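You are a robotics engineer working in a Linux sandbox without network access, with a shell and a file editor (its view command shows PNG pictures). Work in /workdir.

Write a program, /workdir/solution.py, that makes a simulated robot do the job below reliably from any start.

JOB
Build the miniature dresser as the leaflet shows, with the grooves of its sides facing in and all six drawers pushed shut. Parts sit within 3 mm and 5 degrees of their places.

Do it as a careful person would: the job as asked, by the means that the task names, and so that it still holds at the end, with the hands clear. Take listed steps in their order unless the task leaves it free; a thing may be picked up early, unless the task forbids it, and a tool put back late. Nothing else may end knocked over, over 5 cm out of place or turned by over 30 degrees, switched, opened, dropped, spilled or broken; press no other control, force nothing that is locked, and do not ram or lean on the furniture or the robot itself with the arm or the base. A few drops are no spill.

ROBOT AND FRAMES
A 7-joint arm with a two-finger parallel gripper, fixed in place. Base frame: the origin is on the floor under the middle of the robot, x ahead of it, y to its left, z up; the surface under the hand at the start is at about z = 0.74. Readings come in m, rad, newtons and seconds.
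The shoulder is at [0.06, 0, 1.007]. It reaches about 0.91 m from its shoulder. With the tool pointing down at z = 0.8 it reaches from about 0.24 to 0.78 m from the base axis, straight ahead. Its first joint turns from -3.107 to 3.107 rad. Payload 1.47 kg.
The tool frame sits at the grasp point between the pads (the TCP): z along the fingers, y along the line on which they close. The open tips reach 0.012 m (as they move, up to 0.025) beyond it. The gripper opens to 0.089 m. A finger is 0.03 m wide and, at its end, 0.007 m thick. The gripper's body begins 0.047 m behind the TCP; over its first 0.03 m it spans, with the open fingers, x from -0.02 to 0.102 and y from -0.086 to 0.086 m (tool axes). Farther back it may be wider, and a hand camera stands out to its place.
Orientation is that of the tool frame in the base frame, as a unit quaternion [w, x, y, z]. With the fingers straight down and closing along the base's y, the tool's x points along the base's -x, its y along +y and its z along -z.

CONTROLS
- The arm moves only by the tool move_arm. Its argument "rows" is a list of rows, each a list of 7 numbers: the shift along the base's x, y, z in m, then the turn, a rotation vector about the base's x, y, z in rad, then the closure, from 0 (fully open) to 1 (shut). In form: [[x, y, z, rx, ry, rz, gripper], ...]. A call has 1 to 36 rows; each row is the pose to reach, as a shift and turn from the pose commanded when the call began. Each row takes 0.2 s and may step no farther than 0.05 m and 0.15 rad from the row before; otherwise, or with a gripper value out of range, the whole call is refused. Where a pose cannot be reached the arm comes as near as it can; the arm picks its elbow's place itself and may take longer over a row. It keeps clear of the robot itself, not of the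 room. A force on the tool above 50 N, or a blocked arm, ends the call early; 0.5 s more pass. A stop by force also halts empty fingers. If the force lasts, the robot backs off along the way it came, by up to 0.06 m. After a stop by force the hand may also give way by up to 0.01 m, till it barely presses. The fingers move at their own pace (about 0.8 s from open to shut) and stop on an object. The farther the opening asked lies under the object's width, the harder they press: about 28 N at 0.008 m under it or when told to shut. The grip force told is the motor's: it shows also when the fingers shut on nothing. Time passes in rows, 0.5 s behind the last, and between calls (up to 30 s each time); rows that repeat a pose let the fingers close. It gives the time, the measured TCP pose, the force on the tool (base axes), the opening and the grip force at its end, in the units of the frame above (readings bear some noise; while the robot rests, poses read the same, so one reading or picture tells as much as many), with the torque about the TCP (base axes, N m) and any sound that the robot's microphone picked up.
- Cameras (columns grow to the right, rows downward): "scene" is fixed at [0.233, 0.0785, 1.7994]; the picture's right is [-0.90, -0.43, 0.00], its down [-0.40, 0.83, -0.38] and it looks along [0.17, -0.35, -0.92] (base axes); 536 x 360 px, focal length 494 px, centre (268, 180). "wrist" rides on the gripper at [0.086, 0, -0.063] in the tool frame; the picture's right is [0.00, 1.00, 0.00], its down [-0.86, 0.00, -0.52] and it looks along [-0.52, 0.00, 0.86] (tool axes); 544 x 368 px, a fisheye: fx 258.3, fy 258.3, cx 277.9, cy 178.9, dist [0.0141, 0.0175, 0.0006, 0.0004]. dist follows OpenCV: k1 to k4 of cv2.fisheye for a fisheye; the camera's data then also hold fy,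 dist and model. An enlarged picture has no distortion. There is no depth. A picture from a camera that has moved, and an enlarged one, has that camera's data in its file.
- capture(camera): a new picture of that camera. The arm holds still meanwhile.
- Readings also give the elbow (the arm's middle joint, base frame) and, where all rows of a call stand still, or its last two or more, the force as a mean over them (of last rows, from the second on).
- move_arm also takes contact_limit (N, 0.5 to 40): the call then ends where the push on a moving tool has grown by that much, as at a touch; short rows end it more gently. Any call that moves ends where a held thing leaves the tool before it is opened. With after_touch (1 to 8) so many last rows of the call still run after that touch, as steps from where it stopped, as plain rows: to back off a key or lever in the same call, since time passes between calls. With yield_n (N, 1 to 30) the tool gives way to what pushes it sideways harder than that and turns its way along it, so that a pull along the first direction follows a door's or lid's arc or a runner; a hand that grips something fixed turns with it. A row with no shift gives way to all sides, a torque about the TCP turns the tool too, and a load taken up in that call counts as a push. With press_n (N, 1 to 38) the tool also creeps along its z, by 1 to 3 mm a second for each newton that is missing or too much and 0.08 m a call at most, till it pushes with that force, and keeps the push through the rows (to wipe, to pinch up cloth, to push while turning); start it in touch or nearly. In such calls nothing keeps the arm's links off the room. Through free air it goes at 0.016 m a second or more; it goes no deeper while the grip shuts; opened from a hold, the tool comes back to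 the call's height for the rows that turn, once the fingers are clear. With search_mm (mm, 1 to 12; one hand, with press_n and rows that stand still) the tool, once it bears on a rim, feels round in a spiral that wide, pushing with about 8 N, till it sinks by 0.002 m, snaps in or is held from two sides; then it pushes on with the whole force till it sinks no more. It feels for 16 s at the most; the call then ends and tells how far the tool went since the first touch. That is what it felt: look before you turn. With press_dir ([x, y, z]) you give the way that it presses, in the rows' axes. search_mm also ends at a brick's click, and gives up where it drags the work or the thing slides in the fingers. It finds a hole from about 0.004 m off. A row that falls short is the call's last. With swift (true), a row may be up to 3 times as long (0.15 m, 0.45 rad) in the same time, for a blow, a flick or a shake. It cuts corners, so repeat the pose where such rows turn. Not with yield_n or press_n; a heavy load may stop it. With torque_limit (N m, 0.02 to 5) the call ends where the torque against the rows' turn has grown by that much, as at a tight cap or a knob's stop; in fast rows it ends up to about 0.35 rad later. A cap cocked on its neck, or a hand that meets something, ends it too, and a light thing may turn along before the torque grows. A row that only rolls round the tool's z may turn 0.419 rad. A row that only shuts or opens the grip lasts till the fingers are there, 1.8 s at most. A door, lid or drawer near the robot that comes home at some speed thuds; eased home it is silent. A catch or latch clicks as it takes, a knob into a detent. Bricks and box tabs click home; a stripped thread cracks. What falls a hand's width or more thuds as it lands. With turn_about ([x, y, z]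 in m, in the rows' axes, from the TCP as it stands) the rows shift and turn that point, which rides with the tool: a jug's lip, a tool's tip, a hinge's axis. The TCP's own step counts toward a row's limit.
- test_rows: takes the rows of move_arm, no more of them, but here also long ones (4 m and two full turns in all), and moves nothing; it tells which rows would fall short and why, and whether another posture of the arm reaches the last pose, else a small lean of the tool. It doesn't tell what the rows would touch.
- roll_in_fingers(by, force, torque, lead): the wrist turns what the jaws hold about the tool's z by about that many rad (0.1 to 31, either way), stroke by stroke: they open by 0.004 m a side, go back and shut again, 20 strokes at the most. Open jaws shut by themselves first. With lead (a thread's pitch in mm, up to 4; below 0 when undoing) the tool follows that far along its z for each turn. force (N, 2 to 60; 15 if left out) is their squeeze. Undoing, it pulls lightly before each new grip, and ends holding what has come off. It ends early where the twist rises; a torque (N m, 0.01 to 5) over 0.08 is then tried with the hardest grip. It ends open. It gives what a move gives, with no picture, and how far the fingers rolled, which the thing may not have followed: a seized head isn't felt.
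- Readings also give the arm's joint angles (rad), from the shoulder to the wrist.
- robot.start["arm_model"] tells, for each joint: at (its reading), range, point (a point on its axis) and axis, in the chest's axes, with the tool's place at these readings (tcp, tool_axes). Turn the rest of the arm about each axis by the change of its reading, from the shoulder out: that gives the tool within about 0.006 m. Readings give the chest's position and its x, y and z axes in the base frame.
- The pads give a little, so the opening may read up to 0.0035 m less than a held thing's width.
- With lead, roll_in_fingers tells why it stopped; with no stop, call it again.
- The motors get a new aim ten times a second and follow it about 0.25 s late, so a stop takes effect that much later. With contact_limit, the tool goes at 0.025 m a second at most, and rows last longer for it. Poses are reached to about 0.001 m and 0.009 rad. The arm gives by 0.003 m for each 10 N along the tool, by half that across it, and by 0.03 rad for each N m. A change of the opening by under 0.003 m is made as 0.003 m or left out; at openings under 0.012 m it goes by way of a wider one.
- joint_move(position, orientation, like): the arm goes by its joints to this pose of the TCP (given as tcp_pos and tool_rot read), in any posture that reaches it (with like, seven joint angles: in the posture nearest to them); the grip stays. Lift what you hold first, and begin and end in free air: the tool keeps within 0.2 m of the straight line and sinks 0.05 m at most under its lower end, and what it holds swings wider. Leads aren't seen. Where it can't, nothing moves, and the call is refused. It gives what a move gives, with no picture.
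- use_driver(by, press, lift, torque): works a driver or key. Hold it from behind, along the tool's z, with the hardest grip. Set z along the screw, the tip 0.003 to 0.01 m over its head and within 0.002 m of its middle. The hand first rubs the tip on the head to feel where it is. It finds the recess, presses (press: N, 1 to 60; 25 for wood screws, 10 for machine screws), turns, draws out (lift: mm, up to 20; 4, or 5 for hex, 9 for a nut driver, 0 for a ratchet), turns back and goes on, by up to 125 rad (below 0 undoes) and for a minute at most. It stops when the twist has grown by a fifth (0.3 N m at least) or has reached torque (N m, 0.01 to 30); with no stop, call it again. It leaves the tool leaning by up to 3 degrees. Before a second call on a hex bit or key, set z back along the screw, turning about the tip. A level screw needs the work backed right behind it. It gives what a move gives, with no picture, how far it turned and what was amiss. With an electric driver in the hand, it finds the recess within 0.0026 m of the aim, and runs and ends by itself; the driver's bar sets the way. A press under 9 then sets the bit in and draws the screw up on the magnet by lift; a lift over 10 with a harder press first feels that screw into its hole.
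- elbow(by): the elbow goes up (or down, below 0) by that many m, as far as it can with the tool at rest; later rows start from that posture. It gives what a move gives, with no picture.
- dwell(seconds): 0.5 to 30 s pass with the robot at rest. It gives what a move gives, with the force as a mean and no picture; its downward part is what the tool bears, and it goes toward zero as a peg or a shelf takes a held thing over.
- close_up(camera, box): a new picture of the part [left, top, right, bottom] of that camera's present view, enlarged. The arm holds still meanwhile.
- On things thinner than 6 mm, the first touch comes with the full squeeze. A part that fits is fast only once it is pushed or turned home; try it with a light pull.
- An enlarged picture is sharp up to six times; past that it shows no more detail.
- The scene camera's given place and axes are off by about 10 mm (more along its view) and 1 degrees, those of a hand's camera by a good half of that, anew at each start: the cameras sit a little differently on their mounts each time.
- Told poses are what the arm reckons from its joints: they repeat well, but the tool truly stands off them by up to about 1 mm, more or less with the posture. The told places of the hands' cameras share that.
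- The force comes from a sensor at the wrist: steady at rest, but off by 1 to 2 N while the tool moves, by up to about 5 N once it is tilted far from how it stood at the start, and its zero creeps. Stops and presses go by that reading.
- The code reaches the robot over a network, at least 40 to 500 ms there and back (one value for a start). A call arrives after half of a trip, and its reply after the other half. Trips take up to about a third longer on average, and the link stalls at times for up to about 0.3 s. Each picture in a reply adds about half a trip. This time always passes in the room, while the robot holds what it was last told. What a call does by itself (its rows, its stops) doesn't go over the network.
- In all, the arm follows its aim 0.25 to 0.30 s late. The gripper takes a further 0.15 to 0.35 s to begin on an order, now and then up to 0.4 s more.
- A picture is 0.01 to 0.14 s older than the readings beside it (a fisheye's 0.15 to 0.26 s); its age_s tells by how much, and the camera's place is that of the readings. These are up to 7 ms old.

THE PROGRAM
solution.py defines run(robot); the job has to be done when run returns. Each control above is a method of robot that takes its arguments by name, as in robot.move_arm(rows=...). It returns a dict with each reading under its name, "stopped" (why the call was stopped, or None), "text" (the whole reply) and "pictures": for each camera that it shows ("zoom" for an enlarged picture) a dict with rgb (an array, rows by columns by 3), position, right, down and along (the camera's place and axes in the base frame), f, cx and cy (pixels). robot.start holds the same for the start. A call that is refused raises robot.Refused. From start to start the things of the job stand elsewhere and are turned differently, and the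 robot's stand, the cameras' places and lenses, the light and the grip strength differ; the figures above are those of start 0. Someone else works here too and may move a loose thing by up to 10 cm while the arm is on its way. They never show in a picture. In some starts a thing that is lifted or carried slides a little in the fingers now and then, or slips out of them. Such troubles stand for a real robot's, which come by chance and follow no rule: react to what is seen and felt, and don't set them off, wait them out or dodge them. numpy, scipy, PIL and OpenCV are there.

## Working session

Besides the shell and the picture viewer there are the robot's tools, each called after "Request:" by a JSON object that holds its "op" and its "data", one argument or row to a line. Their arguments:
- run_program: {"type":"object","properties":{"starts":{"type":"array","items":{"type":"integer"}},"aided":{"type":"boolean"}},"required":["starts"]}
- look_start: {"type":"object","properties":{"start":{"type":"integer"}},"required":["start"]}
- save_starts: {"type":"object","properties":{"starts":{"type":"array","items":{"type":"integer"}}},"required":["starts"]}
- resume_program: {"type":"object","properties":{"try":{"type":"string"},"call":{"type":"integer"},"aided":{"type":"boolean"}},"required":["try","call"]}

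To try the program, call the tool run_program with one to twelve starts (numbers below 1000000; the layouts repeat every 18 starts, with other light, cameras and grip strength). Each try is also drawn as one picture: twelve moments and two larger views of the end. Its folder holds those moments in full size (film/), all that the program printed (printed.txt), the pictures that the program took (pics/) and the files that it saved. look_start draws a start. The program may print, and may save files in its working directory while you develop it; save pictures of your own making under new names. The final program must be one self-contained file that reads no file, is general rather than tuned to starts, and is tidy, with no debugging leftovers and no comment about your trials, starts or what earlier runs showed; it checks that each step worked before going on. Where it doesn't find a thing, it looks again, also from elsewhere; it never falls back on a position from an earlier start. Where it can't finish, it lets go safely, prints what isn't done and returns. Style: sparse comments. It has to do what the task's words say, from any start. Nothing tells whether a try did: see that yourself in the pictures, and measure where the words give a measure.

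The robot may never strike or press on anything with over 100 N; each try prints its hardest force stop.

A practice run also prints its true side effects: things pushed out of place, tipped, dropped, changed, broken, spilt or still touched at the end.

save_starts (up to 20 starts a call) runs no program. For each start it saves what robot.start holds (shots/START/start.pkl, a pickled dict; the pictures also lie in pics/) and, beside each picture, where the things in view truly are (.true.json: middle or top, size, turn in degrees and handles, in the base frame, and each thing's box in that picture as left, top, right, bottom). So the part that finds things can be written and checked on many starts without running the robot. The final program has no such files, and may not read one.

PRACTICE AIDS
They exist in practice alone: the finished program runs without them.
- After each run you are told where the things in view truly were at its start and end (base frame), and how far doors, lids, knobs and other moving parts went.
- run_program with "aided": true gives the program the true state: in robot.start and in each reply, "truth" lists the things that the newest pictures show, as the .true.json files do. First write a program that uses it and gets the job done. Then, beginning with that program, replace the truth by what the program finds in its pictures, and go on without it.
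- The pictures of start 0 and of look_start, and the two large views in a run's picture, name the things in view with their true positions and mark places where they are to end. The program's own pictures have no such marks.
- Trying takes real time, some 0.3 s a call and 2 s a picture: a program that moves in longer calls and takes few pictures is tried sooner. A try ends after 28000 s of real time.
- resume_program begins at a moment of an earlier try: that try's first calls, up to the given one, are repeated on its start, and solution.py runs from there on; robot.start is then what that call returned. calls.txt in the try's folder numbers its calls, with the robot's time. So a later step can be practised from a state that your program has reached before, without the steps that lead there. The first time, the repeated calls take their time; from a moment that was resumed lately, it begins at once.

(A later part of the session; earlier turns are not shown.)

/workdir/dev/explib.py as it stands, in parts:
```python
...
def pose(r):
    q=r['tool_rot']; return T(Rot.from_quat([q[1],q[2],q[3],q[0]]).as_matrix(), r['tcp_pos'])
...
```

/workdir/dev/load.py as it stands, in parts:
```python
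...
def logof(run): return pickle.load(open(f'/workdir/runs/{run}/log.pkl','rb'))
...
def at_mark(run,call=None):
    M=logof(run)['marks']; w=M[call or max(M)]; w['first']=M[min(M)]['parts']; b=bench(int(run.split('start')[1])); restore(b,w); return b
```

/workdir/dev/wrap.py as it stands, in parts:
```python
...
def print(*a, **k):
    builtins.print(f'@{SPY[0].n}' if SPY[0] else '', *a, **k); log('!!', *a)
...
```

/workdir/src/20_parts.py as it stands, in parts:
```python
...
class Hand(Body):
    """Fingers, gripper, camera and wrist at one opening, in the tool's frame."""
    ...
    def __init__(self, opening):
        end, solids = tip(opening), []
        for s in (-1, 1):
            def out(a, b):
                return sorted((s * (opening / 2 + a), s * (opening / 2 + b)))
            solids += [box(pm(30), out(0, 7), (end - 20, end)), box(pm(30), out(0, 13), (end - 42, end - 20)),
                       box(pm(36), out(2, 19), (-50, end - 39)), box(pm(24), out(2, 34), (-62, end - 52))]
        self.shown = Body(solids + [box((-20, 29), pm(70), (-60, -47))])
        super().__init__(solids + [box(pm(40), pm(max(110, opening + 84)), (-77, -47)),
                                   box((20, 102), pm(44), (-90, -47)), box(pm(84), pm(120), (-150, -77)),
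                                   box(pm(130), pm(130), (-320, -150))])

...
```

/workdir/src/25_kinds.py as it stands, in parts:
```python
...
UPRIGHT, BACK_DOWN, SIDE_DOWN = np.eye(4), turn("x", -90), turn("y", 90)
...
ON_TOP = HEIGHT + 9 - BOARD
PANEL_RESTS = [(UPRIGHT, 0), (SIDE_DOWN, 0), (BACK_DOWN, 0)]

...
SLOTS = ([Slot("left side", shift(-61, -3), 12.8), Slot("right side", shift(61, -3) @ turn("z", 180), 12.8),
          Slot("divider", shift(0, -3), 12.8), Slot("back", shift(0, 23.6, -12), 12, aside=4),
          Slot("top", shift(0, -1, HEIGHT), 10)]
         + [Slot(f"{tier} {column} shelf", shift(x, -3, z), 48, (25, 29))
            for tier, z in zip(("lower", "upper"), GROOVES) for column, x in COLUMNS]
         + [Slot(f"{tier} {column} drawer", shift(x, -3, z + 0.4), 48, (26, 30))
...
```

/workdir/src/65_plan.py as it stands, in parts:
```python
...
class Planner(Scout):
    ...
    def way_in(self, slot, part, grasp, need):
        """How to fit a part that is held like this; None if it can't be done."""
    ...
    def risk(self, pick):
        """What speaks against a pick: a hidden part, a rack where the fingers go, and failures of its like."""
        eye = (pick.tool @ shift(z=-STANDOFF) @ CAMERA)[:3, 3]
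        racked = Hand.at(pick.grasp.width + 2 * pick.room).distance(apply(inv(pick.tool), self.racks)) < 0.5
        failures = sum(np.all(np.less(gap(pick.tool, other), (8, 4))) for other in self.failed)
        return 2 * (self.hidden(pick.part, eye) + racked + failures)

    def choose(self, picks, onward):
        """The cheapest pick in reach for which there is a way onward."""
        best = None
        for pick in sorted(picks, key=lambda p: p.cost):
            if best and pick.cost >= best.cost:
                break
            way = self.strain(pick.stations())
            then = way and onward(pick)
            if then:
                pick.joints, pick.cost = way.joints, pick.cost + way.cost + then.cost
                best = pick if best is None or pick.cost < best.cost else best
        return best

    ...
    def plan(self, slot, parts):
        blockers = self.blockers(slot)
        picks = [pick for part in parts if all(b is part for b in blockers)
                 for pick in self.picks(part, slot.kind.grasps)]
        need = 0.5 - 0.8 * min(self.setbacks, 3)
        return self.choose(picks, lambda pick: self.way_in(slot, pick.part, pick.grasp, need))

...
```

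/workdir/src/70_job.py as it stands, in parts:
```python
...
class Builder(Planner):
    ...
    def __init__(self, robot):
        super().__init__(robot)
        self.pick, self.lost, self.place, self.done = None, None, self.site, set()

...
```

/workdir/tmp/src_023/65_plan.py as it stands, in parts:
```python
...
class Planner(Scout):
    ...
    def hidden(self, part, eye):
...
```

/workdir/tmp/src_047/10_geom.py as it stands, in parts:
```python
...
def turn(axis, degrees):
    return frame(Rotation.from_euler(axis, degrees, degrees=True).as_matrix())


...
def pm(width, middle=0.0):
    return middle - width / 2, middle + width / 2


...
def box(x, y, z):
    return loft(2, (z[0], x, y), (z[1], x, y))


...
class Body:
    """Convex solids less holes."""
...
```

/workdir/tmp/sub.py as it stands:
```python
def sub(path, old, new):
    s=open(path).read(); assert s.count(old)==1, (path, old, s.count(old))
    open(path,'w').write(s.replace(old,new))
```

```bash
cd /workdir && cp -r src tmp/src_056 && cat tmp/sub.py && cat dev/wrap.py && python3 - <<'E'
import sys; sys.path.insert(0,'tmp')
from sub import sub
sub('src/20_parts.py', """                                   box((20, 102), pm(44), (-90, -47)), box(pm(84), pm(120), (-150, -77)),
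                                   box(pm(130), pm(130), (-320, -150))])""",
"""                                   box((20, 102), pm(44), (-90, -47)), box(pm(84), pm(120), (-150, -77)),
                                   box((-58, -30), pm(50), (-122, -80)), box(pm(130), pm(130), (-320, -150))])""")
sub('src/65_plan.py', """        return 2 * (self.hidden(pick.part, eye) + racked + failures)""",
"""        return 2 * (self.hidden(pick.part, eye) + racked + failures) if failures < 2 else np.inf""")
sub('src/65_plan.py', """            if best and pick.cost >= best.cost:
                break""", """            if pick.cost >= (best.cost if best else np.inf):
                break""")
sub('src/25_kinds.py', """PANEL_RESTS = [(UPRIGHT, 0), (SIDE_DOWN, 0), (BACK_DOWN, 0)]""",
"""PANEL_RESTS = [(rot, 0) for rot in (UPRIGHT, SIDE_DOWN, BACK_DOWN, turn("x", 22), turn("x", 44), turn("x", 66),
                                    turn("y", 35), turn("y", 62))]""")
E
./mk.sh dev/wrap.py; ls runs | tail -40 | tr '\n' ' '
```

```text
def sub(path, old, new):
    s=open(path).read(); assert s.count(old)==1, (path, old, s.count(old))
    open(path,'w').write(s.replace(old,new))


# ---- development only
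import time, pickle, os, traceback, builtins
np.set_printoptions(precision=2, suppress=True, linewidth=250)
RESUME = None; LOG = []; SPY = [None]; COUNT = [0]; FITS = {}; MARKS = {}; SAVE = [True]
def log(*a):
    if SPY[0] is None: return
    with open('log.txt', 'a') as f: builtins.print(*a, file=f)
def print(*a, **k):
    builtins.print(f'@{SPY[0].n}' if SPY[0] else '', *a, **k); log('!!', *a)
class Spy:
    def __init__(self, robot):
        self.r, self.start, self.Refused, self.n, self.truth = robot, robot.start, robot.Refused, 0, robot.start.get('truth')
        self.pics, self.clock = 0, 0
    def __getattr__(self, name):
        f = getattr(self.r, name)
        def call(**k):
            r = f(**k); self.n += 1; self.clock = r.get('clock', self.clock)
            if r.get('truth') is not None and r.get('pictures'): self.truth = r['truth']
            if r.get('pictures'):
                self.pics += 1
                for p in r['pictures'].values(): p['index'] = self.pics
            if 'tcp_pos' in r and (name != 'dwell' or r['stopped']):
                log(f"  [{self.n}] {name} rows={len(k.get('rows', []))} lim={k.get('contact_limit')} t={r['clock']:.1f} p={np.array(r['tcp_pos'])*1000} F={np.array(r['wrist_force'])} w={r['gripper_width']*1000:.1f} q={np.array(r['joint angles'])} {('STOP ' + r['stopped']) if r['stopped'] else ''}")
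            if 'tcp_pos' in r:
                extra = [l for l in r['text'].splitlines() if l.split(':')[0] not in r]
                if extra: log('       TEXT', extra)
            return r
        return call
def overlay(fit, tag):
    ims = {}
    for (view, shape, seen, covers), t in zip(fit.sights, getattr(fit, 'traces', [])):
        im = ims.setdefault(id(view), np.ascontiguousarray(view.rgb[..., ::-1]))
        for p in view.pixels(apply(seen(fit.d), t.points)):
            cv2.circle(im, tuple(np.int32(p * 16)), 14, (0, 255, 0), -1, cv2.LINE_AA, 4)
    for k, im in enumerate(ims.values()):
        cv2.putText(im, f'{tag} {fit.support:.2f}', (4, 530), 0, 0.6, (0, 255, 255), 2)
        cv2.imwrite(f'fit_{COUNT[0]:03d}_{k}.jpg', im, [1, 80])
_fit = Bench.fit
def fit_logged(self, parts, views, pivot, sigma, shape=None):
    f = _fit(self, parts, views, pivot, sigma, shape)
    if not SAVE[0] or SPY[0] is None: return f
    COUNT[0] += 1
    tag = parts[0].kind.name + ('+' if len(parts) > 1 else '') + (' held' if parts[0] is self.held else '')
    log(f"  fit {COUNT[0]} @{SPY[0].n} {tag}: d={f.d[:3]/MM}{f.d[3:6]/DEG} sup={f.support:.2f} bal={f.balance:.2f} ev={f.evidence:.0f} n={f.count}")
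    overlay(f, tag)
    FITS[COUNT[0]] = dict(world=world(self), parts=[([self.base] + self.parts).index(p) if p in [self.base] + self.parts else (p.kind.name, p.pose) for p in parts],
                          views=[(v.index, v.tool, v.opening, v.pose) for v in views], pivot=pivot, sigma=sigma, shape=next((n for n in ('bulk', 'front') if shape is getattr(parts[0].kind, n)), None), d=f.d)
    return f
Bench.fit = fit_logged
def world(b):
    return dict(home=b.home, site=b.site, done=[SLOTS.index(s) for s in b.done], mount=b.arm.mount, hold=b.hold, held=b.parts.index(b.held) if b.held in b.parts else None, hue=b.board_hue, racks=b.racks, stands=[(s.kind.name, s.pose) for s in b.stands], leaflet=b.leaflet.points / MM,
                parts=[(p.kind.name, p.pose, SLOTS.index(p.slot) if p.slot else None) for p in b.parts], closure=b.arm.closure, aim=b.arm.aim)
def restore(b, w):
    b.home, b.arm.mount, b.hold, b.parts, b.board_hue, b.racks = w['home'], w['mount'], w['hold'], [], w['hue'], w['racks'] if 'racks' in w else np.vstack(w['holders'] or [np.zeros((0, 3))])
    b.place = b.base.pose = w.get('site', w['home'])
    b.done = {SLOTS[k] for k in w.get('done', [s for _, _, s in w['parts'] if s is not None])}
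    for name, pose, slot in w['parts']:
        b.parts.append(Part(KINDS[name], pose)); b.parts[-1].slot = None if slot is None else SLOTS[slot]
    p = w['leaflet']; b.leaflet = leaflet(p[:, 0].min(), p[:, 0].max(), p[:, 1].min())
    b.stands = [Part(KINDS[n], p) for n, p in w.get('stands', ())]
    if 'stands' not in w and w.get('first'):
        b.stands = [Part(KINDS[n], p) for n, p, _ in w['first'] if n in RACKED]
        now, b.parts, b.racks = b.parts, [Part(KINDS[n], p) for n, p, _ in w['first']], np.zeros((0, 3)); b.note_racks(); b.parts = now
    b.held = None if w['held'] is None else b.parts[w['held']]
    b.arm.closure, b.arm.aim = w['closure'], w['aim']
_vi = View.__init__
def view_init(self, picture, *a, **k):
    _vi(self, picture, *a, **k); self.index = picture.get('index', 0)
View.__init__ = view_init
def brief(b, p):
    m = inv(b.home) @ p.pose; return f'{p.kind.name}{np.round(apply(m, p.kind.shape.middle) / MM)}{np.round(rotvec(m) / DEG)}'
def traced(cls, name, before=None, after=None, quiet=False):
    f = getattr(cls, name)
    def g(self, *a, **k):
        if SPY[0] is None: return f(self, *a, **k)
        if before: before(self, *a, **k)
        old = SAVE[0]; SAVE[0] = old and not quiet
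        try: r = f(self, *a, **k)
        finally: SAVE[0] = old
        if after: after(self, r, *a, **k)
        return r
    setattr(cls, name, g)
def dump(): pickle.dump(dict(fits=FITS, marks=MARKS, reviews=REVIEWS), open('log.pkl', 'wb'))
REVIEWS = []
def mark(b, slot):
    MARKS[SPY[0].n] = world(b); log(f'== {slot.name} mark {SPY[0].n} t={SPY[0].clock:.0f}')
traced(Builder, 'step', before=mark)
traced(Builder, "drag", before=lambda b, p, w, g: log("!! drag", brief(b, p.part), brief(b, Part(p.part.kind, g))))
traced(Builder, "approach", before=lambda b, p: log('  take', brief(b, p.part), f'cost {p.cost:.2f} room {p.room} g', np.round(p.grasp.pose[:3, 3] / MM), np.round(p.grasp.pose[:3, 2], 2), p.joints))
traced(Builder, 'make_room', before=lambda b, s: log('!! make room', s.name))
traced(Builder, 'set_down', before=lambda b, p, *a, **k: log('  set down', (inv(b.home) @ p)[:3, 3] / MM))
traced(Builder, 'push_in', after=lambda b, r, s, stop: log(f'  pushed in: out {r:.2f} stop {stop}'))
traced(Builder, 'examine', after=lambda b, r, p: log(f'  EXAMINED {p.slot.name} out {r[0]:.1f} {r[1]} site', (inv(b.home) @ b.site)[:2, 3] / MM, f'{rotvec(inv(b.home) @ b.site)[2] / DEG:.1f}'))
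traced(Builder, 'slid', quiet=True, after=lambda b, r, v, h: log(f'  slid? sup {r.support:.2f} ev {r.evidence:.0f}', (apply(inv(v.tool) @ r.pose, b.held.kind.shape.middle) - apply(h, b.held.kind.shape.middle)) / MM))
traced(Builder, 'gauge', after=lambda b, r, s, **k: log(f'  gauge {r} {b.standing(s).min():.1f} {b.standing(s).max():.1f}'))
traced(Builder, 'back_out', before=lambda b, s, c: log('!! back out', s.name, c))
traced(Bench, 'route', after=lambda b, r, *a: log(f'  route slack {r[0]:.2f} z {(r[1][0][2, 3] - b.home[2, 3]) / MM if r[1] else 0:.0f}'))
traced(Scout, 'judge', quiet=True, after=lambda b, r, p, v: r > 0.38 and log(f'    judge {brief(b, p)} {r:.2f} views {len(b.showing(p, v))} like {b.likeness(p, v):.2f}'))
traced(Scout, 'identify', quiet=True, after=lambda b, r, p, v, *a: log(f'    identify {brief(b, p)} same={r}'))
traced(Scout, 'search', before=lambda b, v, a: REVIEWS.append(dict(world=world(b), area=a)),
       after=lambda b, r, v, a: (REVIEWS[-1].update(views=[(x.index, x.tool, x.opening, x.pose) for x in v], after=world(b)), log('  FOUND', len(b.parts), *(brief(b, p) for p in b.loose))))
traced(Scout, 'get_bearings', after=lambda b, r, v: log('  bearings', b.board_hue, b.leaflet.points.min(axis=0) / MM, b.leaflet.points.max(axis=0) / MM))
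traced(Bench, 'calibrate', after=lambda b, f: log('  calib', b.arm.mount[:3, 3] / MM, rotvec(b.arm.mount) / DEG, b.home[:3, 3] / MM, rotvec(b.home) / DEG))
traced(Arm, 'repose', before=lambda a, j: np.abs(j - a.joints).max() > 0.3 and log('   planned', j))
traced(Arm, 'move', after=lambda a, r, *l, **k: r and (gap(a.aim, a.pose)[0] > 1.3 or gap(a.aim, a.pose)[1] > 0.7) and log('   OFF', (a.pose - a.aim)[:3, 3] / MM, gap(a.aim, a.pose)[1]))
def true_pose(t):
    name = t['name'].split()[-1]; P = frame(pos=t['centre']) @ turn('z', t['yaw'])
    if name == 'back': P = P @ turn('x', 3)
    return Part(KINDS[name], P @ frame(pos=-KINDS[name].bulk.middle))
def from_truth(b, truth):
    for t in truth:
        p = true_pose(t)
        if all(norm(p.centre - q.centre) > 0.02 for q in b.parts): b.parts.append(p)
def base_from_truth(truth):
    for name, off in (('dresser top', (175, 155)), ('gallery rail', (335, 137)), ('dresser divider', (215, 52))):
        for t in truth:
            if t['name'] == name: return frame(pos=(*t['centre'][:2], 0.769)) @ turn('z', t['yaw']) @ shift(*off)
_run = run
def run(robot):
    spy = SPY[0] = Spy(robot)
    if RESUME:
        spy.start = {**spy.start, **spy.dwell(seconds=0.5)}; spy.start['pictures'] = spy.capture(camera='wrist')['pictures']
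        Builder.prepare = lambda b: restore(b, pickle.loads(RESUME))
    if 'main' in globals(): Builder.assemble = main
    try: _run(spy)
    except Exception: print(traceback.format_exc()[-700:])
    print('t', spy.clock); dump()
_withdraw = Builder.withdraw
def withdraw(b):
    print('drift', (inv(b.home) @ b.site)[:2, 3] / MM, f'{rotvec(inv(b.home) @ b.site)[2] / DEG:.1f}'); _withdraw(b)
Builder.withdraw = withdraw
2254 solution.py
037_start96 038_start99 039_start96 040_start108 040_start109 040_start110 040_start111 040_start112 040_start113 040_start114 040_start115 040_start116 040_start117 041_start110 041_start115 042_start115 043_start110 044_start115 045_start96 046_start96 047_start115 048_start0 048_start1 048_start2 048_start3 048_start4 048_start5 049_start0 050_start1 051_start3 052_start10 052_start11 052_start6 052_start7 052_start8 052_start9 053_start8 054_start0 055_start0 056_start0 
```

```bash
cd /workdir && cat > tmp/t.py <<'E'
from dev.load import *
import itertools
new = Hand.__init__
def old(self, opening):
    new(self, opening); s = self.solids[:-2] + self.solids[-1:]; Body.__init__(self, s)
for run in ['035_start99','035_start100','035_start101']:
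    try: M = logof(run)['marks']
    except Exception as e: print(run, e); continue
    seen=set()
    for call in sorted(M):
        b = at_mark(run, call)
        todo=[s for s in SLOTS if not any(p.slot is s for p in b.parts)]
        if not todo or todo[0] in seen: continue
        slot=todo[0]; seen.add(slot); out=[]
        for init in (old,new):
            Hand.__init__=init; Hand.made.clear()
            p=b.plan(slot,[p for p in b.loose if p.kind is slot.kind])
            w=p and b.way_in(slot,p.part,p.grasp,0.5)
            out.append(p and (round(p.cost,2), np.round(p.grasp.pose[:3,2],2).tolist(), w.stop))
        if out[0]!=out[1]: print(run,slot.name,*out)
E
ls runs | grep ^035 | tr '\n' ' '; time python3 -m tmp.t
```

```text
035_start100 035_start101 035_start102 035_start103 035_start104 035_start105 035_start106 035_start107 035_start99 
real	0m45.691s
user	0m45.665s
sys	0m0.160s
```

Request:
{"op": "run_program", "data": {
  "starts": [118,119,120,121,122,123,124,125,126,127,128,129]
}}

```text
start 118: the program ran to its end; ended at 1162 s after 709 calls; force stops 0; side effects: none; picture: runs/057_start118/film.png
truly, at the start (base frame, m): dresser side middle [0.223, 0.506, 0.805], turned -45.0 degrees; dresser divider middle [0.177, 0.552, 0.805], turned -45.0 degrees; dresser side middle [0.131, 0.598, 0.805], turned 135.0 degrees; dresser back middle [0.2, 0.652, 0.8], turned -45.0 degrees; dresser top middle [0.132, 0.45, 0.762], turned -45.0 degrees; gallery rail middle [0.032, 0.576, 0.763], turned -45.0 degrees; drawer shelf middle [0.35, 0.23, 0.76], turned -45.0 degrees; drawer shelf middle [0.407, 0.173, 0.76], turned -45.0 degrees; drawer shelf middle [0.463, 0.117, 0.76], turned -45.0 degrees; drawer shelf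 middle [0.52, 0.06, 0.76], turned -45.0 degrees; miniature drawer middle [0.479, 0.369, 0.762], turned -77.0 degrees; miniature drawer middle [0.549, 0.239, 0.762], turned 73.0 degrees; miniature drawer middle [0.722, 0.232, 0.759], turned 130.0 degrees; miniature drawer middle [0.432, 0.25, 0.762], turned -37.0 degrees; miniature drawer middle [0.247, 0.239, 0.762], turned -65.0 degrees; miniature drawer middle [0.647, 0.174, 0.762], turned -165.0 degrees
truly, at the end (base frame, m): dresser side middle [0.326, 0.482, 0.813], turned -44.0 degrees; dresser divider middle [0.37, 0.44, 0.813], turned -44.0 degrees; dresser side middle [0.414, 0.397, 0.813], turned 136.0 degrees; dresser top middle [0.371, 0.441, 0.863], turned -44.0 degrees; gallery rail middle [0.385, 0.455, 0.874], turned -44.0 degrees; drawer shelf middle [0.348, 0.462, 0.83], turned 136.0 degrees; drawer shelf middle [0.392, 0.419, 0.798], turned 136.0 degrees; drawer shelf middle [0.348, 0.462, 0.798], turned 136.0 degrees; drawer shelf middle [0.392, 0.419, 0.83], turned 136.0 degrees; miniature drawer middle [0.389, 0.415, 0.845], turned -43.0 degrees; miniature drawer middle [0.345, 0.459, 0.782], turned -44.0 degrees; miniature drawer middle [0.345, 0.459, 0.845], turned -43.0 degrees; miniature drawer middle [0.389, 0.415, 0.813], turned -44.0 degrees; miniature drawer middle [0.345, 0.459, 0.813], turned -44.0 degrees; miniature drawer middle [0.389, 0.415, 0.782], turned -44.0 degrees; dresser plinth middle [0.372, 0.442, 0.759], turned -44.0 degrees
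@495 middle right drawer: the drawer isn't where it was
@708 drift [-0.16  8.02] 1.1
@709 The dresser is built and its drawers are shut.
@709 t 1161.8

start 119: the program ran to its end; ended at 1148 s after 703 calls; force stops 0; side effects: none; picture: runs/057_start119/film.png
truly, at the start (base frame, m): dresser side middle [0.223, 0.576, 0.805], turned -45.0 degrees; dresser divider middle [0.177, 0.622, 0.805], turned -45.0 degrees; dresser side middle [0.131, 0.668, 0.805], turned 135.0 degrees; dresser back middle [0.2, 0.723, 0.8], turned -45.0 degrees; dresser top middle [0.132, 0.521, 0.762], turned -45.0 degrees; gallery rail middle [0.032, 0.647, 0.763], turned -45.0 degrees; drawer shelf middle [0.35, 0.301, 0.76], turned -45.0 degrees; drawer shelf middle [0.407, 0.244, 0.76], turned -45.0 degrees; drawer shelf middle [0.463, 0.187, 0.76], turned -45.0 degrees; drawer shelf middle [0.52, 0.131, 0.76], turned -45.0 degrees; miniature drawer middle [0.487, 0.431, 0.762], turned 13.0 degrees; miniature drawer middle [0.608, 0.348, 0.762], turned 121.0 degrees; miniature drawer middle [0.729, 0.26, 0.76], turned 6.0 degrees; miniature drawer middle [0.223, 0.356, 0.762], turned -144.0 degrees; miniature drawer middle [0.503, 0.29, 0.762], turned -45.0 degrees; miniature drawer middle [0.653, 0.213, 0.762], turned 143.0 degrees
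truly, at the end (base frame, m): dresser side middle [0.326, 0.553, 0.813], turned -44.0 degrees; dresser divider middle [0.37, 0.511, 0.813], turned -44.0 degrees; dresser side middle [0.414, 0.469, 0.813], turned 136.0 degrees; dresser top middle [0.372, 0.512, 0.863], turned -44.0 degrees; gallery rail middle [0.385, 0.526, 0.874], turned -44.0 degrees; drawer shelf middle [0.348, 0.532, 0.83], turned 136.0 degrees; drawer shelf middle [0.348, 0.532, 0.798], turned 136.0 degrees; drawer shelf middle [0.393, 0.49, 0.798], turned 136.0 degrees; drawer shelf middle [0.393, 0.49, 0.83], turned 136.0 degrees; miniature drawer middle [0.389, 0.486, 0.782], turned -44.0 degrees; miniature drawer middle [0.346, 0.53, 0.845], turned -44.0 degrees; miniature drawer middle [0.389, 0.486, 0.845], turned -44.0 degrees; miniature drawer middle [0.345, 0.529, 0.782], turned -44.0 degrees; miniature drawer middle [0.389, 0.486, 0.813], turned -44.0 degrees; miniature drawer middle [0.345, 0.529, 0.813], turned -44.0 degrees; dresser plinth middle [0.372, 0.513, 0.759], turned -44.0 degrees
@501 middle right drawer: the drawer isn't where it was
@702 drift [0.16 8.41] 1.2
@703 The dresser is built and its drawers are shut.
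@703 t 1148.4

start 120: the program ran to its end; ended at 1139 s after 637 calls; force stops 0; side effects: none; picture: runs/057_start120/film.png
truly, at the start (base frame, m): dresser side middle [0.187, 0.541, 0.805], turned -45.0 degrees; dresser divider middle [0.141, 0.587, 0.805], turned -45.0 degrees; dresser side middle [0.095, 0.633, 0.805], turned 135.0 degrees; dresser back middle [0.164, 0.687, 0.8], turned -45.0 degrees; dresser top middle [0.097, 0.486, 0.762], turned -45.0 degrees; gallery rail middle [-0.004, 0.612, 0.763], turned -45.0 degrees; drawer shelf middle [0.315, 0.265, 0.76], turned -45.0 degrees; drawer shelf middle [0.371, 0.209, 0.76], turned -45.0 degrees; drawer shelf middle [0.428, 0.152, 0.76], turned -45.0 degrees; drawer shelf middle [0.484, 0.095, 0.76], turned -45.0 degrees; miniature drawer middle [0.425, 0.258, 0.762], turned -168.0 degrees; miniature drawer middle [0.523, 0.292, 0.762], turned 119.0 degrees; miniature drawer middle [0.635, 0.316, 0.761], turned 168.0 degrees; miniature drawer middle [0.394, 0.364, 0.762], turned 50.0 degrees; miniature drawer middle [0.675, 0.218, 0.762], turned -158.0 degrees; miniature drawer middle [0.6, 0.178, 0.762], turned 117.0 degrees
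truly, at the end (base frame, m): dresser side middle [0.291, 0.519, 0.813], turned -44.0 degrees; dresser divider middle [0.334, 0.476, 0.813], turned -45.0 degrees; dresser side middle [0.378, 0.433, 0.813], turned 135.0 degrees; dresser top middle [0.336, 0.478, 0.863], turned -45.0 degrees; gallery rail middle [0.349, 0.491, 0.874], turned -45.0 degrees; drawer shelf middle [0.357, 0.455, 0.83], turned 136.0 degrees; drawer shelf middle [0.313, 0.498, 0.83], turned 136.0 degrees; drawer shelf middle [0.357, 0.455, 0.798], turned 136.0 degrees; drawer shelf middle [0.313, 0.498, 0.798], turned 136.0 degrees; miniature drawer middle [0.354, 0.452, 0.782], turned -44.0 degrees; miniature drawer middle [0.354, 0.452, 0.813], turned -44.0 degrees; miniature drawer middle [0.354, 0.452, 0.845], turned -44.0 degrees; miniature drawer middle [0.309, 0.495, 0.845], turned -45.0 degrees; miniature drawer middle [0.309, 0.495, 0.782], turned -44.0 degrees; miniature drawer middle [0.309, 0.495, 0.813], turned -45.0 degrees; dresser plinth middle [0.336, 0.478, 0.759], turned -44.0 degrees
@635 drift [-0.43  8.35] 0.5
@636 The dresser is built and its drawers are shut.
@636 t 1138.9

start 121: the program ran to its end; ended at 1323 s after 689 calls; force stops 0; side effects: none; picture: runs/057_start121/film.png
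truly, at the start (base frame, m): dresser side middle [0.415, 0.2, 0.805], turned -90.0 degrees; dresser divider middle [0.415, 0.265, 0.805], turned -90.0 degrees; dresser side middle [0.415, 0.33, 0.805], turned 90.0 degrees; dresser back middle [0.502, 0.32, 0.8], turned -90.0 degrees; dresser top middle [0.312, 0.225, 0.762], turned -90.0 degrees; gallery rail middle [0.33, 0.385, 0.763], turned -90.0 degrees; drawer shelf middle [0.31, -0.085, 0.76], turned -90.0 degrees; drawer shelf middle [0.31, -0.165, 0.76], turned -90.0 degrees; drawer shelf middle [0.31, -0.245, 0.76], turned -90.0 degrees; drawer shelf middle [0.31, -0.325, 0.76], turned -90.0 degrees; miniature drawer middle [0.509, -0.095, 0.762], turned 12.0 degrees; miniature drawer middle [0.486, -0.187, 0.762], turned 83.0 degrees; miniature drawer middle [0.511, -0.354, 0.762], turned -42.0 degrees; miniature drawer middle [0.272, -0.004, 0.762], turned 178.0 degrees; miniature drawer middle [0.411, -0.2, 0.762], turned -90.0 degrees; miniature drawer middle [0.383, -0.349, 0.762], turned 75.0 degrees
truly, at the end (base frame, m): dresser side middle [0.471, 0.111, 0.813], turned -89.0 degrees; dresser divider middle [0.472, 0.05, 0.813], turned -89.0 degrees; dresser side middle [0.473, -0.011, 0.813], turned 91.0 degrees; dresser back middle [0.499, 0.05, 0.807], turned -89.0 degrees; dresser top middle [0.474, 0.05, 0.863], turned -89.0 degrees; gallery rail middle [0.493, 0.051, 0.874], turned -89.0 degrees; drawer shelf middle [0.473, 0.019, 0.83], turned 91.0 degrees; drawer shelf middle [0.473, 0.019, 0.798], turned 91.0 degrees; drawer shelf middle [0.472, 0.081, 0.83], turned 91.0 degrees; drawer shelf middle [0.472, 0.081, 0.798], turned -89.0 degrees; miniature drawer middle [0.468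, 0.019, 0.782], turned -89.0 degrees; miniature drawer middle [0.467, 0.081, 0.845], turned -89.0 degrees; miniature drawer middle [0.469, 0.019, 0.813], turned -88.0 degrees; miniature drawer middle [0.468, 0.019, 0.845], turned -88.0 degrees; miniature drawer middle [0.467, 0.081, 0.813], turned -89.0 degrees; miniature drawer middle [0.468, 0.081, 0.782], turned -89.0 degrees
@510 upper left drawer: the drawer isn't where it was
@530 upper left drawer: the drawer isn't where it was
@688 drift [-0.18  6.74] 1.6
@689 The dresser is built and its drawers are shut.
@689 t 1322.6

start 122: the program ran to its end; ended at 1221 s after 770 calls; force stops 0; side effects: none; picture: runs/057_start122/film.png
truly, at the start (base frame, m): dresser side middle [0.258, 0.541, 0.805], turned -45.0 degrees; dresser divider middle [0.212, 0.587, 0.805], turned -45.0 degrees; dresser side middle [0.166, 0.633, 0.805], turned 135.0 degrees; dresser back middle [0.235, 0.687, 0.8], turned -45.0 degrees; dresser top middle [0.168, 0.486, 0.762], turned -45.0 degrees; gallery rail middle [0.067, 0.612, 0.763], turned -45.0 degrees; drawer shelf middle [0.385, 0.265, 0.76], turned -45.0 degrees; drawer shelf middle [0.442, 0.209, 0.76], turned -45.0 degrees; drawer shelf middle [0.499, 0.152, 0.76], turned -45.0 degrees; drawer shelf middle [0.555, 0.095, 0.76], turned -45.0 degrees; miniature drawer middle [0.55, 0.371, 0.762], turned 147.0 degrees; miniature drawer middle [0.619, 0.31, 0.762], turned -125.0 degrees; miniature drawer middle [0.706, 0.172, 0.76], turned -8.0 degrees; miniature drawer middle [0.242, 0.316, 0.762], turned -40.0 degrees; miniature drawer middle [0.5, 0.3, 0.762], turned -100.0 degrees; miniature drawer middle [0.594, 0.218, 0.762], turned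 180.0 degrees
truly, at the end (base frame, m): dresser side middle [0.361, 0.512, 0.813], turned -45.0 degrees; dresser divider middle [0.404, 0.469, 0.813], turned -45.0 degrees; dresser side middle [0.447, 0.426, 0.813], turned 135.0 degrees; dresser top middle [0.405, 0.471, 0.863], turned -45.0 degrees; gallery rail middle [0.419, 0.484, 0.874], turned 135.0 degrees; drawer shelf middle [0.383, 0.492, 0.798], turned 135.0 degrees; drawer shelf middle [0.427, 0.448, 0.83], turned 135.0 degrees; drawer shelf middle [0.383, 0.492, 0.83], turned -45.0 degrees; drawer shelf middle [0.427, 0.448, 0.798], turned 135.0 degrees; miniature drawer middle [0.423, 0.444, 0.845], turned -45.0 degrees; miniature drawer middle [0.378, 0.488, 0.782], turned -45.0 degrees; miniature drawer middle [0.379, 0.488, 0.845], turned -45.0 degrees; miniature drawer middle [0.423, 0.445, 0.813], turned -45.0 degrees; miniature drawer middle [0.423, 0.444, 0.782], turned -45.0 degrees; miniature drawer middle [0.379, 0.488, 0.813], turned -45.0 degrees; dresser plinth middle [0.406, 0.471, 0.759], turned -45.0 degrees
@237 lower left shelf: the fingers didn't get hold of the shelf
@691 rail: it doesn't go in
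@768 drift [3.93 2.64] 0.0
@770 The dresser is built and its drawers are shut.
@770 t 1220.5

start 123: the program ran to its end; ended at 1197 s after 723 calls; force stops 0; side effects: none; picture: runs/057_start123/film.png
truly, at the start (base frame, m): dresser side middle [0.329, 0.541, 0.805], turned -45.0 degrees; dresser divider middle [0.283, 0.587, 0.805], turned -45.0 degrees; dresser side middle [0.237, 0.633, 0.805], turned 135.0 degrees; dresser back middle [0.306, 0.687, 0.8], turned -45.0 degrees; dresser top middle [0.238, 0.486, 0.762], turned -45.0 degrees; gallery rail middle [0.138, 0.612, 0.763], turned -45.0 degrees; drawer shelf middle [0.456, 0.265, 0.76], turned -45.0 degrees; drawer shelf middle [0.513, 0.209, 0.76], turned -45.0 degrees; drawer shelf middle [0.569, 0.152, 0.76], turned -45.0 degrees; drawer shelf middle [0.626, 0.095, 0.76], turned -45.0 degrees; miniature drawer middle [0.628, 0.391, 0.762], turned 141.0 degrees; miniature drawer middle [0.512, 0.344, 0.762], turned -133.0 degrees; miniature drawer middle [0.775, 0.292, 0.762], turned -144.0 degrees; miniature drawer middle [0.321, 0.369, 0.762], turned -72.0 degrees; miniature drawer middle [0.602, 0.273, 0.762], turned -59.0 degrees; miniature drawer middle [0.737, 0.177, 0.762], turned 36.0 degrees
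truly, at the end (base frame, m): dresser side middle [0.428, 0.512, 0.813], turned -45.0 degrees; dresser divider middle [0.471, 0.469, 0.813], turned -45.0 degrees; dresser side middle [0.515, 0.426, 0.813], turned 135.0 degrees; dresser top middle [0.473, 0.471, 0.863], turned -45.0 degrees; gallery rail middle [0.486, 0.485, 0.874], turned -45.0 degrees; drawer shelf middle [0.494, 0.448, 0.83], turned 135.0 degrees; drawer shelf middle [0.45, 0.492, 0.83], turned 135.0 degrees; drawer shelf middle [0.494, 0.448, 0.798], turned 135.0 degrees; drawer shelf middle [0.45, 0.492, 0.798], turned 135.0 degrees; miniature drawer middle [0.492, 0.446, 0.845], turned -45.0 degrees; miniature drawer middle [0.446, 0.488, 0.845], turned -45.0 degrees; miniature drawer middle [0.49, 0.445, 0.813], turned -45.0 degrees; miniature drawer middle [0.446, 0.488, 0.782], turned -45.0 degrees; miniature drawer middle [0.49, 0.444, 0.782], turned -45.0 degrees; miniature drawer middle [0.447, 0.489, 0.813], turned -45.0 degrees; dresser plinth middle [0.473, 0.471, 0.759], turned -45.0 degrees
@601 upper right drawer: the drawer isn't where it was
@722 drift [1.48 1.28] 0.3
@723 The dresser is built and its drawers are shut.
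@723 t 1197.0

start 124: the program ran to its end; ended at 1147 s after 672 calls; force stops 0; side effects: none; picture: runs/057_start124/film.png
truly, at the start (base frame, m): dresser side middle [0.415, 0.2, 0.805], turned -90.0 degrees; dresser divider middle [0.415, 0.265, 0.805], turned -90.0 degrees; dresser side middle [0.415, 0.33, 0.805], turned 90.0 degrees; dresser back middle [0.502, 0.32, 0.8], turned -90.0 degrees; dresser top middle [0.312, 0.225, 0.762], turned -90.0 degrees; gallery rail middle [0.33, 0.385, 0.763], turned -90.0 degrees; drawer shelf middle [0.31, -0.085, 0.76], turned -90.0 degrees; drawer shelf middle [0.31, -0.165, 0.76], turned -90.0 degrees; drawer shelf middle [0.31, -0.245, 0.76], turned -90.0 degrees; drawer shelf middle [0.31, -0.325, 0.76], turned -90.0 degrees; miniature drawer middle [0.526, -0.137, 0.762], turned -21.0 degrees; miniature drawer middle [0.489, -0.22, 0.762], turned 170.0 degrees; miniature drawer middle [0.542, -0.336, 0.762], turned 105.0 degrees; miniature drawer middle [0.397, -0.084, 0.762], turned 31.0 degrees; miniature drawer middle [0.415, -0.188, 0.762], turned 83.0 degrees; miniature drawer middle [0.411, -0.29, 0.762], turned -90.0 degrees
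truly, at the end (base frame, m): dresser side middle [0.468, 0.111, 0.813], turned -88.0 degrees; dresser divider middle [0.47, 0.05, 0.813], turned -88.0 degrees; dresser side middle [0.472, -0.011, 0.813], turned 92.0 degrees; dresser back middle [0.497, 0.051, 0.807], turned -88.0 degrees; dresser top middle [0.472, 0.05, 0.863], turned -88.0 degrees; gallery rail middle [0.491, 0.051, 0.874], turned -88.0 degrees; drawer shelf middle [0.473, 0.019, 0.83], turned 92.0 degrees; drawer shelf middle [0.47, 0.081, 0.798], turned 92.0 degrees; drawer shelf middle [0.471, 0.081, 0.83], turned 92.0 degrees; drawer shelf middle [0.472, 0.019, 0.798], turned 92.0 degrees; miniature drawer middle [0.467, 0.081, 0.845], turned -88.0 degrees; miniature drawer middle [0.465, 0.081, 0.782], turned -88.0 degrees; miniature drawer middle [0.467, 0.019, 0.782], turned -88.0 degrees; miniature drawer middle [0.469, 0.019, 0.845], turned -88.0 degrees; miniature drawer middle [0.466, 0.081, 0.813], turned -88.0 degrees; miniature drawer middle [0.468, 0.019, 0.813], turned -88.0 degrees
@503 middle right drawer: the drawer isn't where it was
@671 drift [-0.27  5.07] 2.0
@672 The dresser is built and its drawers are shut.
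@672 t 1147.2

start 125: the program ran to its end; ended at 1248 s after 704 calls; force stops 0; side effects: none; picture: runs/057_start125/film.png
truly, at the start (base frame, m): dresser side middle [0.187, 0.541, 0.805], turned -45.0 degrees; dresser divider middle [0.141, 0.587, 0.805], turned -45.0 degrees; dresser side middle [0.095, 0.633, 0.805], turned 135.0 degrees; dresser back middle [0.164, 0.688, 0.8], turned -45.0 degrees; dresser top middle [0.097, 0.486, 0.762], turned -45.0 degrees; gallery rail middle [-0.004, 0.612, 0.763], turned -45.0 degrees; drawer shelf middle [0.315, 0.265, 0.76], turned -45.0 degrees; drawer shelf middle [0.371, 0.209, 0.76], turned -45.0 degrees; drawer shelf middle [0.428, 0.152, 0.76], turned -45.0 degrees; drawer shelf middle [0.484, 0.095, 0.76], turned -45.0 degrees; miniature drawer middle [0.463, 0.436, 0.762], turned -57.0 degrees; miniature drawer middle [0.534, 0.322, 0.762], turned -45.0 degrees; miniature drawer middle [0.651, 0.257, 0.762], turned 180.0 degrees; miniature drawer middle [0.384, 0.35, 0.762], turned 85.0 degrees; miniature drawer middle [0.437, 0.248, 0.762], turned -25.0 degrees; miniature drawer middle [0.504, 0.18, 0.762], turned 31.0 degrees
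truly, at the end (base frame, m): dresser side middle [0.287, 0.513, 0.813], turned -45.0 degrees; dresser divider middle [0.33, 0.47, 0.813], turned -45.0 degrees; dresser side middle [0.374, 0.427, 0.813], turned 135.0 degrees; dresser back middle [0.349, 0.489, 0.807], turned 135.0 degrees; dresser top middle [0.332, 0.472, 0.863], turned -45.0 degrees; gallery rail middle [0.345, 0.486, 0.874], turned -45.0 degrees; drawer shelf middle [0.353, 0.449, 0.798], turned 135.0 degrees; drawer shelf middle [0.309, 0.493, 0.798], turned 135.0 degrees; drawer shelf middle [0.309, 0.493, 0.83], turned -45.0 degrees; drawer shelf middle [0.353, 0.449, 0.83], turned -45.0 degrees; miniature drawer middle [0.349, 0.445, 0.845], turned -45.0 degrees; miniature drawer middle [0.349, 0.445, 0.813], turned -45.0 degrees; miniature drawer middle [0.305, 0.489, 0.782], turned -45.0 degrees; miniature drawer middle [0.349, 0.445, 0.782], turned -45.0 degrees; miniature drawer middle [0.305, 0.489, 0.845], turned -45.0 degrees; miniature drawer middle [0.305, 0.489, 0.813], turned -45.0 degrees
@703 drift [0.95 0.63] 0.1
@704 The dresser is built and its drawers are shut.
@704 t 1247.5

start 126: the program ran to its end; ended at 1206 s after 691 calls; force stops 0; side effects: none; picture: runs/057_start126/film.png
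truly, at the start (base frame, m): dresser side middle [0.506, -0.152, 0.805], turned -135.0 degrees; dresser divider middle [0.552, -0.106, 0.805], turned -135.0 degrees; dresser side middle [0.597, -0.06, 0.805], turned 45.0 degrees; dresser back middle [0.652, -0.129, 0.8], turned -135.0 degrees; dresser top middle [0.45, -0.062, 0.762], turned -135.0 degrees; gallery rail middle [0.576, 0.039, 0.763], turned -135.0 degrees; drawer shelf middle [0.23, -0.279, 0.76], turned -135.0 degrees; drawer shelf middle [0.173, -0.336, 0.76], turned -135.0 degrees; drawer shelf middle [0.117, -0.392, 0.76], turned -135.0 degrees; drawer shelf middle [0.06, -0.449, 0.76], turned -135.0 degrees; miniature drawer middle [0.336, -0.493, 0.762], turned -139.0 degrees; miniature drawer middle [0.061, -0.344, 0.76], turned 50.0 degrees; miniature drawer middle [0.2, -0.603, 0.762], turned 15.0 degrees; miniature drawer middle [0.545, -0.204, 0.762], turned 136.0 degrees; miniature drawer middle [0.23, -0.419, 0.762], turned -150.0 degrees; miniature drawer middle [0.094, -0.533, 0.762], turned -85.0 degrees
truly, at the end (base frame, m): dresser side middle [0.483, -0.255, 0.813], turned -134.0 degrees; dresser divider middle [0.441, -0.299, 0.813], turned -134.0 degrees; dresser side middle [0.398, -0.343, 0.813], turned 46.0 degrees; dresser top middle [0.442, -0.3, 0.863], turned -134.0 degrees; gallery rail middle [0.456, -0.313, 0.874], turned -134.0 degrees; drawer shelf middle [0.419, -0.321, 0.83], turned 46.0 degrees; drawer shelf middle [0.42, -0.321, 0.798], turned 46.0 degrees; drawer shelf middle [0.462, -0.277, 0.83], turned 46.0 degrees; drawer shelf middle [0.463, -0.277, 0.798], turned -134.0 degrees; miniature drawer middle [0.459, -0.274, 0.813], turned -134.0 degrees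; miniature drawer middle [0.459, -0.274, 0.782], turned -134.0 degrees; miniature drawer middle [0.416, -0.318, 0.813], turned -134.0 degrees; miniature drawer middle [0.416, -0.318, 0.782], turned -134.0 degrees; miniature drawer middle [0.416, -0.318, 0.845], turned -135.0 degrees; miniature drawer middle [0.46, -0.273, 0.845], turned -134.0 degrees; dresser plinth middle [0.443, -0.301, 0.759], turned -134.0 degrees
@475 middle left drawer: the arm was stopped on its way (stopped in row 11: the held thing left the tool; the commanded pose is now the measured one)
@690 drift [-0.44  8.54] 0.9
@691 The dresser is built and its drawers are shut.
@691 t 1206.0

start 127: the program ran to its end; ended at 1646 s after 982 calls; force stops 0; side effects: none; picture: runs/057_start127/film.png
truly, at the start (base frame, m): dresser side middle [0.223, 0.576, 0.805], turned -45.0 degrees; dresser divider middle [0.177, 0.622, 0.805], turned -45.0 degrees; dresser side middle [0.131, 0.668, 0.805], turned 135.0 degrees; dresser back middle [0.2, 0.723, 0.8], turned -45.0 degrees; dresser top middle [0.132, 0.521, 0.762], turned -45.0 degrees; gallery rail middle [0.032, 0.647, 0.763], turned -45.0 degrees; drawer shelf middle [0.35, 0.301, 0.76], turned -45.0 degrees; drawer shelf middle [0.407, 0.244, 0.76], turned -45.0 degrees; drawer shelf middle [0.463, 0.187, 0.76], turned -45.0 degrees; drawer shelf middle [0.52, 0.131, 0.76], turned -45.0 degrees; miniature drawer middle [0.625, 0.165, 0.761], turned 104.0 degrees; miniature drawer middle [0.582, 0.371, 0.762], turned -66.0 degrees; miniature drawer middle [0.676, 0.249, 0.762], turned -180.0 degrees; miniature drawer middle [0.438, 0.342, 0.762], turned 2.0 degrees; miniature drawer middle [0.276, 0.335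, 0.762], turned 110.0 degrees; miniature drawer middle [0.542, 0.226, 0.762], turned -137.0 degrees
truly, at the end (base frame, m): dresser side middle [0.321, 0.548, 0.813], turned -44.0 degrees; dresser divider middle [0.364, 0.506, 0.813], turned -45.0 degrees; dresser side middle [0.408, 0.463, 0.813], turned 136.0 degrees; dresser back middle [0.386, 0.522, 0.814], turned 136.0 degrees; dresser top middle [0.132, 0.521, 0.762], turned -45.0 degrees; gallery rail middle [0.032, 0.647, 0.763], turned -45.0 degrees; drawer shelf middle [0.35, 0.301, 0.76], turned -45.0 degrees; drawer shelf middle [0.407, 0.244, 0.76], turned -45.0 degrees; drawer shelf middle [0.463, 0.187, 0.76], turned -45.0 degrees; drawer shelf middle [0.52, 0.131, 0.76], turned -45.0 degrees; miniature drawer middle [0.625, 0.165, 0.761], turned 105.0 degrees; miniature drawer middle [0.582, 0.371, 0.762], turned -66.0 degrees; miniature drawer middle [0.676, 0.249, 0.762], turned -180.0 degrees; miniature drawer middle [0.438, 0.342, 0.762], turned 2.0 degrees; miniature drawer middle [0.276, 0.335, 0.762], turned 110.0 degrees; miniature drawer middle [0.542, 0.226, 0.762], turned -137.0 degrees
@211 back: it doesn't sit in its place
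@363 back: no back can be brought to its place
@483 back: no back can be brought to its place
@606 back: no back can be brought to its place
@704 back: no back can be brought to its place
@836 back: no back can be brought to its place
@981 back: no back can be brought to its place
@981 Stopped: the back couldn't be fitted.
@981 drift [-0.08  0.44] 0.6
@982 Not done: back, top, lower left shelf, lower right shelf, upper left shelf, upper right shelf, bottom left drawer, bottom right drawer, middle left drawer, middle right drawer, upper left drawer, upper right drawer, rail.
@982 t 1646.0

start 128: the program ran to its end; ended at 1073 s after 630 calls; force stops 0; side effects: none; picture: runs/057_start128/film.png
truly, at the start (base frame, m): dresser side middle [0.415, 0.35, 0.805], turned -90.0 degrees; dresser divider middle [0.415, 0.415, 0.805], turned -90.0 degrees; dresser side middle [0.415, 0.48, 0.805], turned 90.0 degrees; dresser back middle [0.502, 0.47, 0.8], turned -90.0 degrees; dresser top middle [0.312, 0.375, 0.762], turned -90.0 degrees; gallery rail middle [0.33, 0.535, 0.763], turned -90.0 degrees; drawer shelf middle [0.31, 0.065, 0.76], turned -90.0 degrees; drawer shelf middle [0.31, -0.015, 0.76], turned -90.0 degrees; drawer shelf middle [0.31, -0.095, 0.76], turned -90.0 degrees; drawer shelf middle [0.31, -0.175, 0.76], turned -90.0 degrees; miniature drawer middle [0.518, 0.065, 0.762], turned -151.0 degrees; miniature drawer middle [0.262, 0.138, 0.762], turned 177.0 degrees; miniature drawer middle [0.576, -0.162, 0.76], turned -166.0 degrees; miniature drawer middle [0.413, -0.005, 0.762], turned -164.0 degrees; miniature drawer middle [0.432, -0.229, 0.76], turned -164.0 degrees; miniature drawer middle [0.399, -0.132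, 0.762], turned 111.0 degrees
truly, at the end (base frame, m): dresser side middle [0.467, 0.26, 0.813], turned -90.0 degrees; dresser divider middle [0.467, 0.199, 0.813], turned -90.0 degrees; dresser side middle [0.467, 0.138, 0.813], turned 90.0 degrees; dresser top middle [0.469, 0.199, 0.863], turned -90.0 degrees; gallery rail middle [0.488, 0.199, 0.874], turned -90.0 degrees; drawer shelf middle [0.468, 0.168, 0.83], turned 90.0 degrees; drawer shelf middle [0.468, 0.23, 0.83], turned 90.0 degrees; drawer shelf middle [0.468, 0.168, 0.798], turned 90.0 degrees; drawer shelf middle [0.468, 0.23, 0.798], turned 90.0 degrees; miniature drawer middle [0.463, 0.168, 0.845], turned -90.0 degrees; miniature drawer middle [0.463, 0.23, 0.845], turned -90.0 degrees; miniature drawer middle [0.464, 0.168, 0.782], turned -90.0 degrees; miniature drawer middle [0.464, 0.23, 0.813], turned -90.0 degrees; miniature drawer middle [0.463, 0.23, 0.782], turned -90.0 degrees; miniature drawer middle [0.464, 0.168, 0.813], turned -90.0 degrees; dresser leaflet middle [0.681, 0.213, 0.873], turned -91.0 degrees
@629 drift [1.23 3.11] 0.1
@630 The dresser is built and its drawers are shut.
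@630 t 1073.0

start 129: the program ran to its end; ended at 1156 s after 672 calls; force stops 0; side effects: none; picture: runs/057_start129/film.png
truly, at the start (base frame, m): dresser side middle [0.117, 0.612, 0.805], turned -45.0 degrees; dresser divider middle [0.071, 0.658, 0.805], turned -45.0 degrees; dresser side middle [0.025, 0.704, 0.805], turned 135.0 degrees; dresser back middle [0.094, 0.758, 0.8], turned -45.0 degrees; dresser top middle [0.026, 0.556, 0.762], turned -45.0 degrees; gallery rail middle [-0.074, 0.682, 0.763], turned -45.0 degrees; drawer shelf middle [0.244, 0.336, 0.76], turned -45.0 degrees; drawer shelf middle [0.301, 0.279, 0.76], turned -45.0 degrees; drawer shelf middle [0.357, 0.223, 0.76], turned -45.0 degrees; drawer shelf middle [0.414, 0.166, 0.76], turned -45.0 degrees; miniature drawer middle [0.378, 0.476, 0.762], turned 28.0 degrees; miniature drawer middle [0.142, 0.395, 0.762], turned -156.0 degrees; miniature drawer middle [0.459, 0.387, 0.762], turned 20.0 degrees; miniature drawer middle [0.216, 0.256, 0.76], turned 33.0 degrees; miniature drawer middle [0.397, 0.326, 0.762], turned -45.0 degrees; miniature drawer middle [0.546, 0.238, 0.762], turned -20.0 degrees
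truly, at the end (base frame, m): dresser side middle [0.214, 0.586, 0.813], turned -45.0 degrees; dresser divider middle [0.257, 0.543, 0.813], turned -45.0 degrees; dresser side middle [0.3, 0.499, 0.813], turned 135.0 degrees; dresser top middle [0.259, 0.544, 0.863], turned -45.0 degrees; gallery rail middle [0.272, 0.558, 0.874], turned -45.0 degrees; drawer shelf middle [0.28, 0.521, 0.798], turned -45.0 degrees; drawer shelf middle [0.236, 0.565, 0.83], turned 135.0 degrees; drawer shelf middle [0.236, 0.565, 0.798], turned 135.0 degrees; drawer shelf middle [0.28, 0.521, 0.83], turned 135.0 degrees; miniature drawer middle [0.277, 0.518, 0.782], turned -45.0 degrees; miniature drawer middle [0.232, 0.562, 0.782], turned -45.0 degrees; miniature drawer middle [0.276, 0.518, 0.845], turned -45.0 degrees; miniature drawer middle [0.233, 0.562, 0.845], turned -45.0 degrees; miniature drawer middle [0.276, 0.517, 0.813], turned -45.0 degrees; miniature drawer middle [0.233, 0.562, 0.813], turned -45.0 degrees; dresser plinth middle [0.259, 0.544, 0.759], turned -45.0 degrees
@475 middle right drawer: the arm was stopped on its way (stopped in row 24: the held thing left the tool; the commanded pose is now the measured one)
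@533 upper left drawer: the fingers didn't get hold of the drawer
@669 drift [-1.51  0.92] -0.1
@670 The dresser is built and its drawers are shut.
@670 t 1155.5
```

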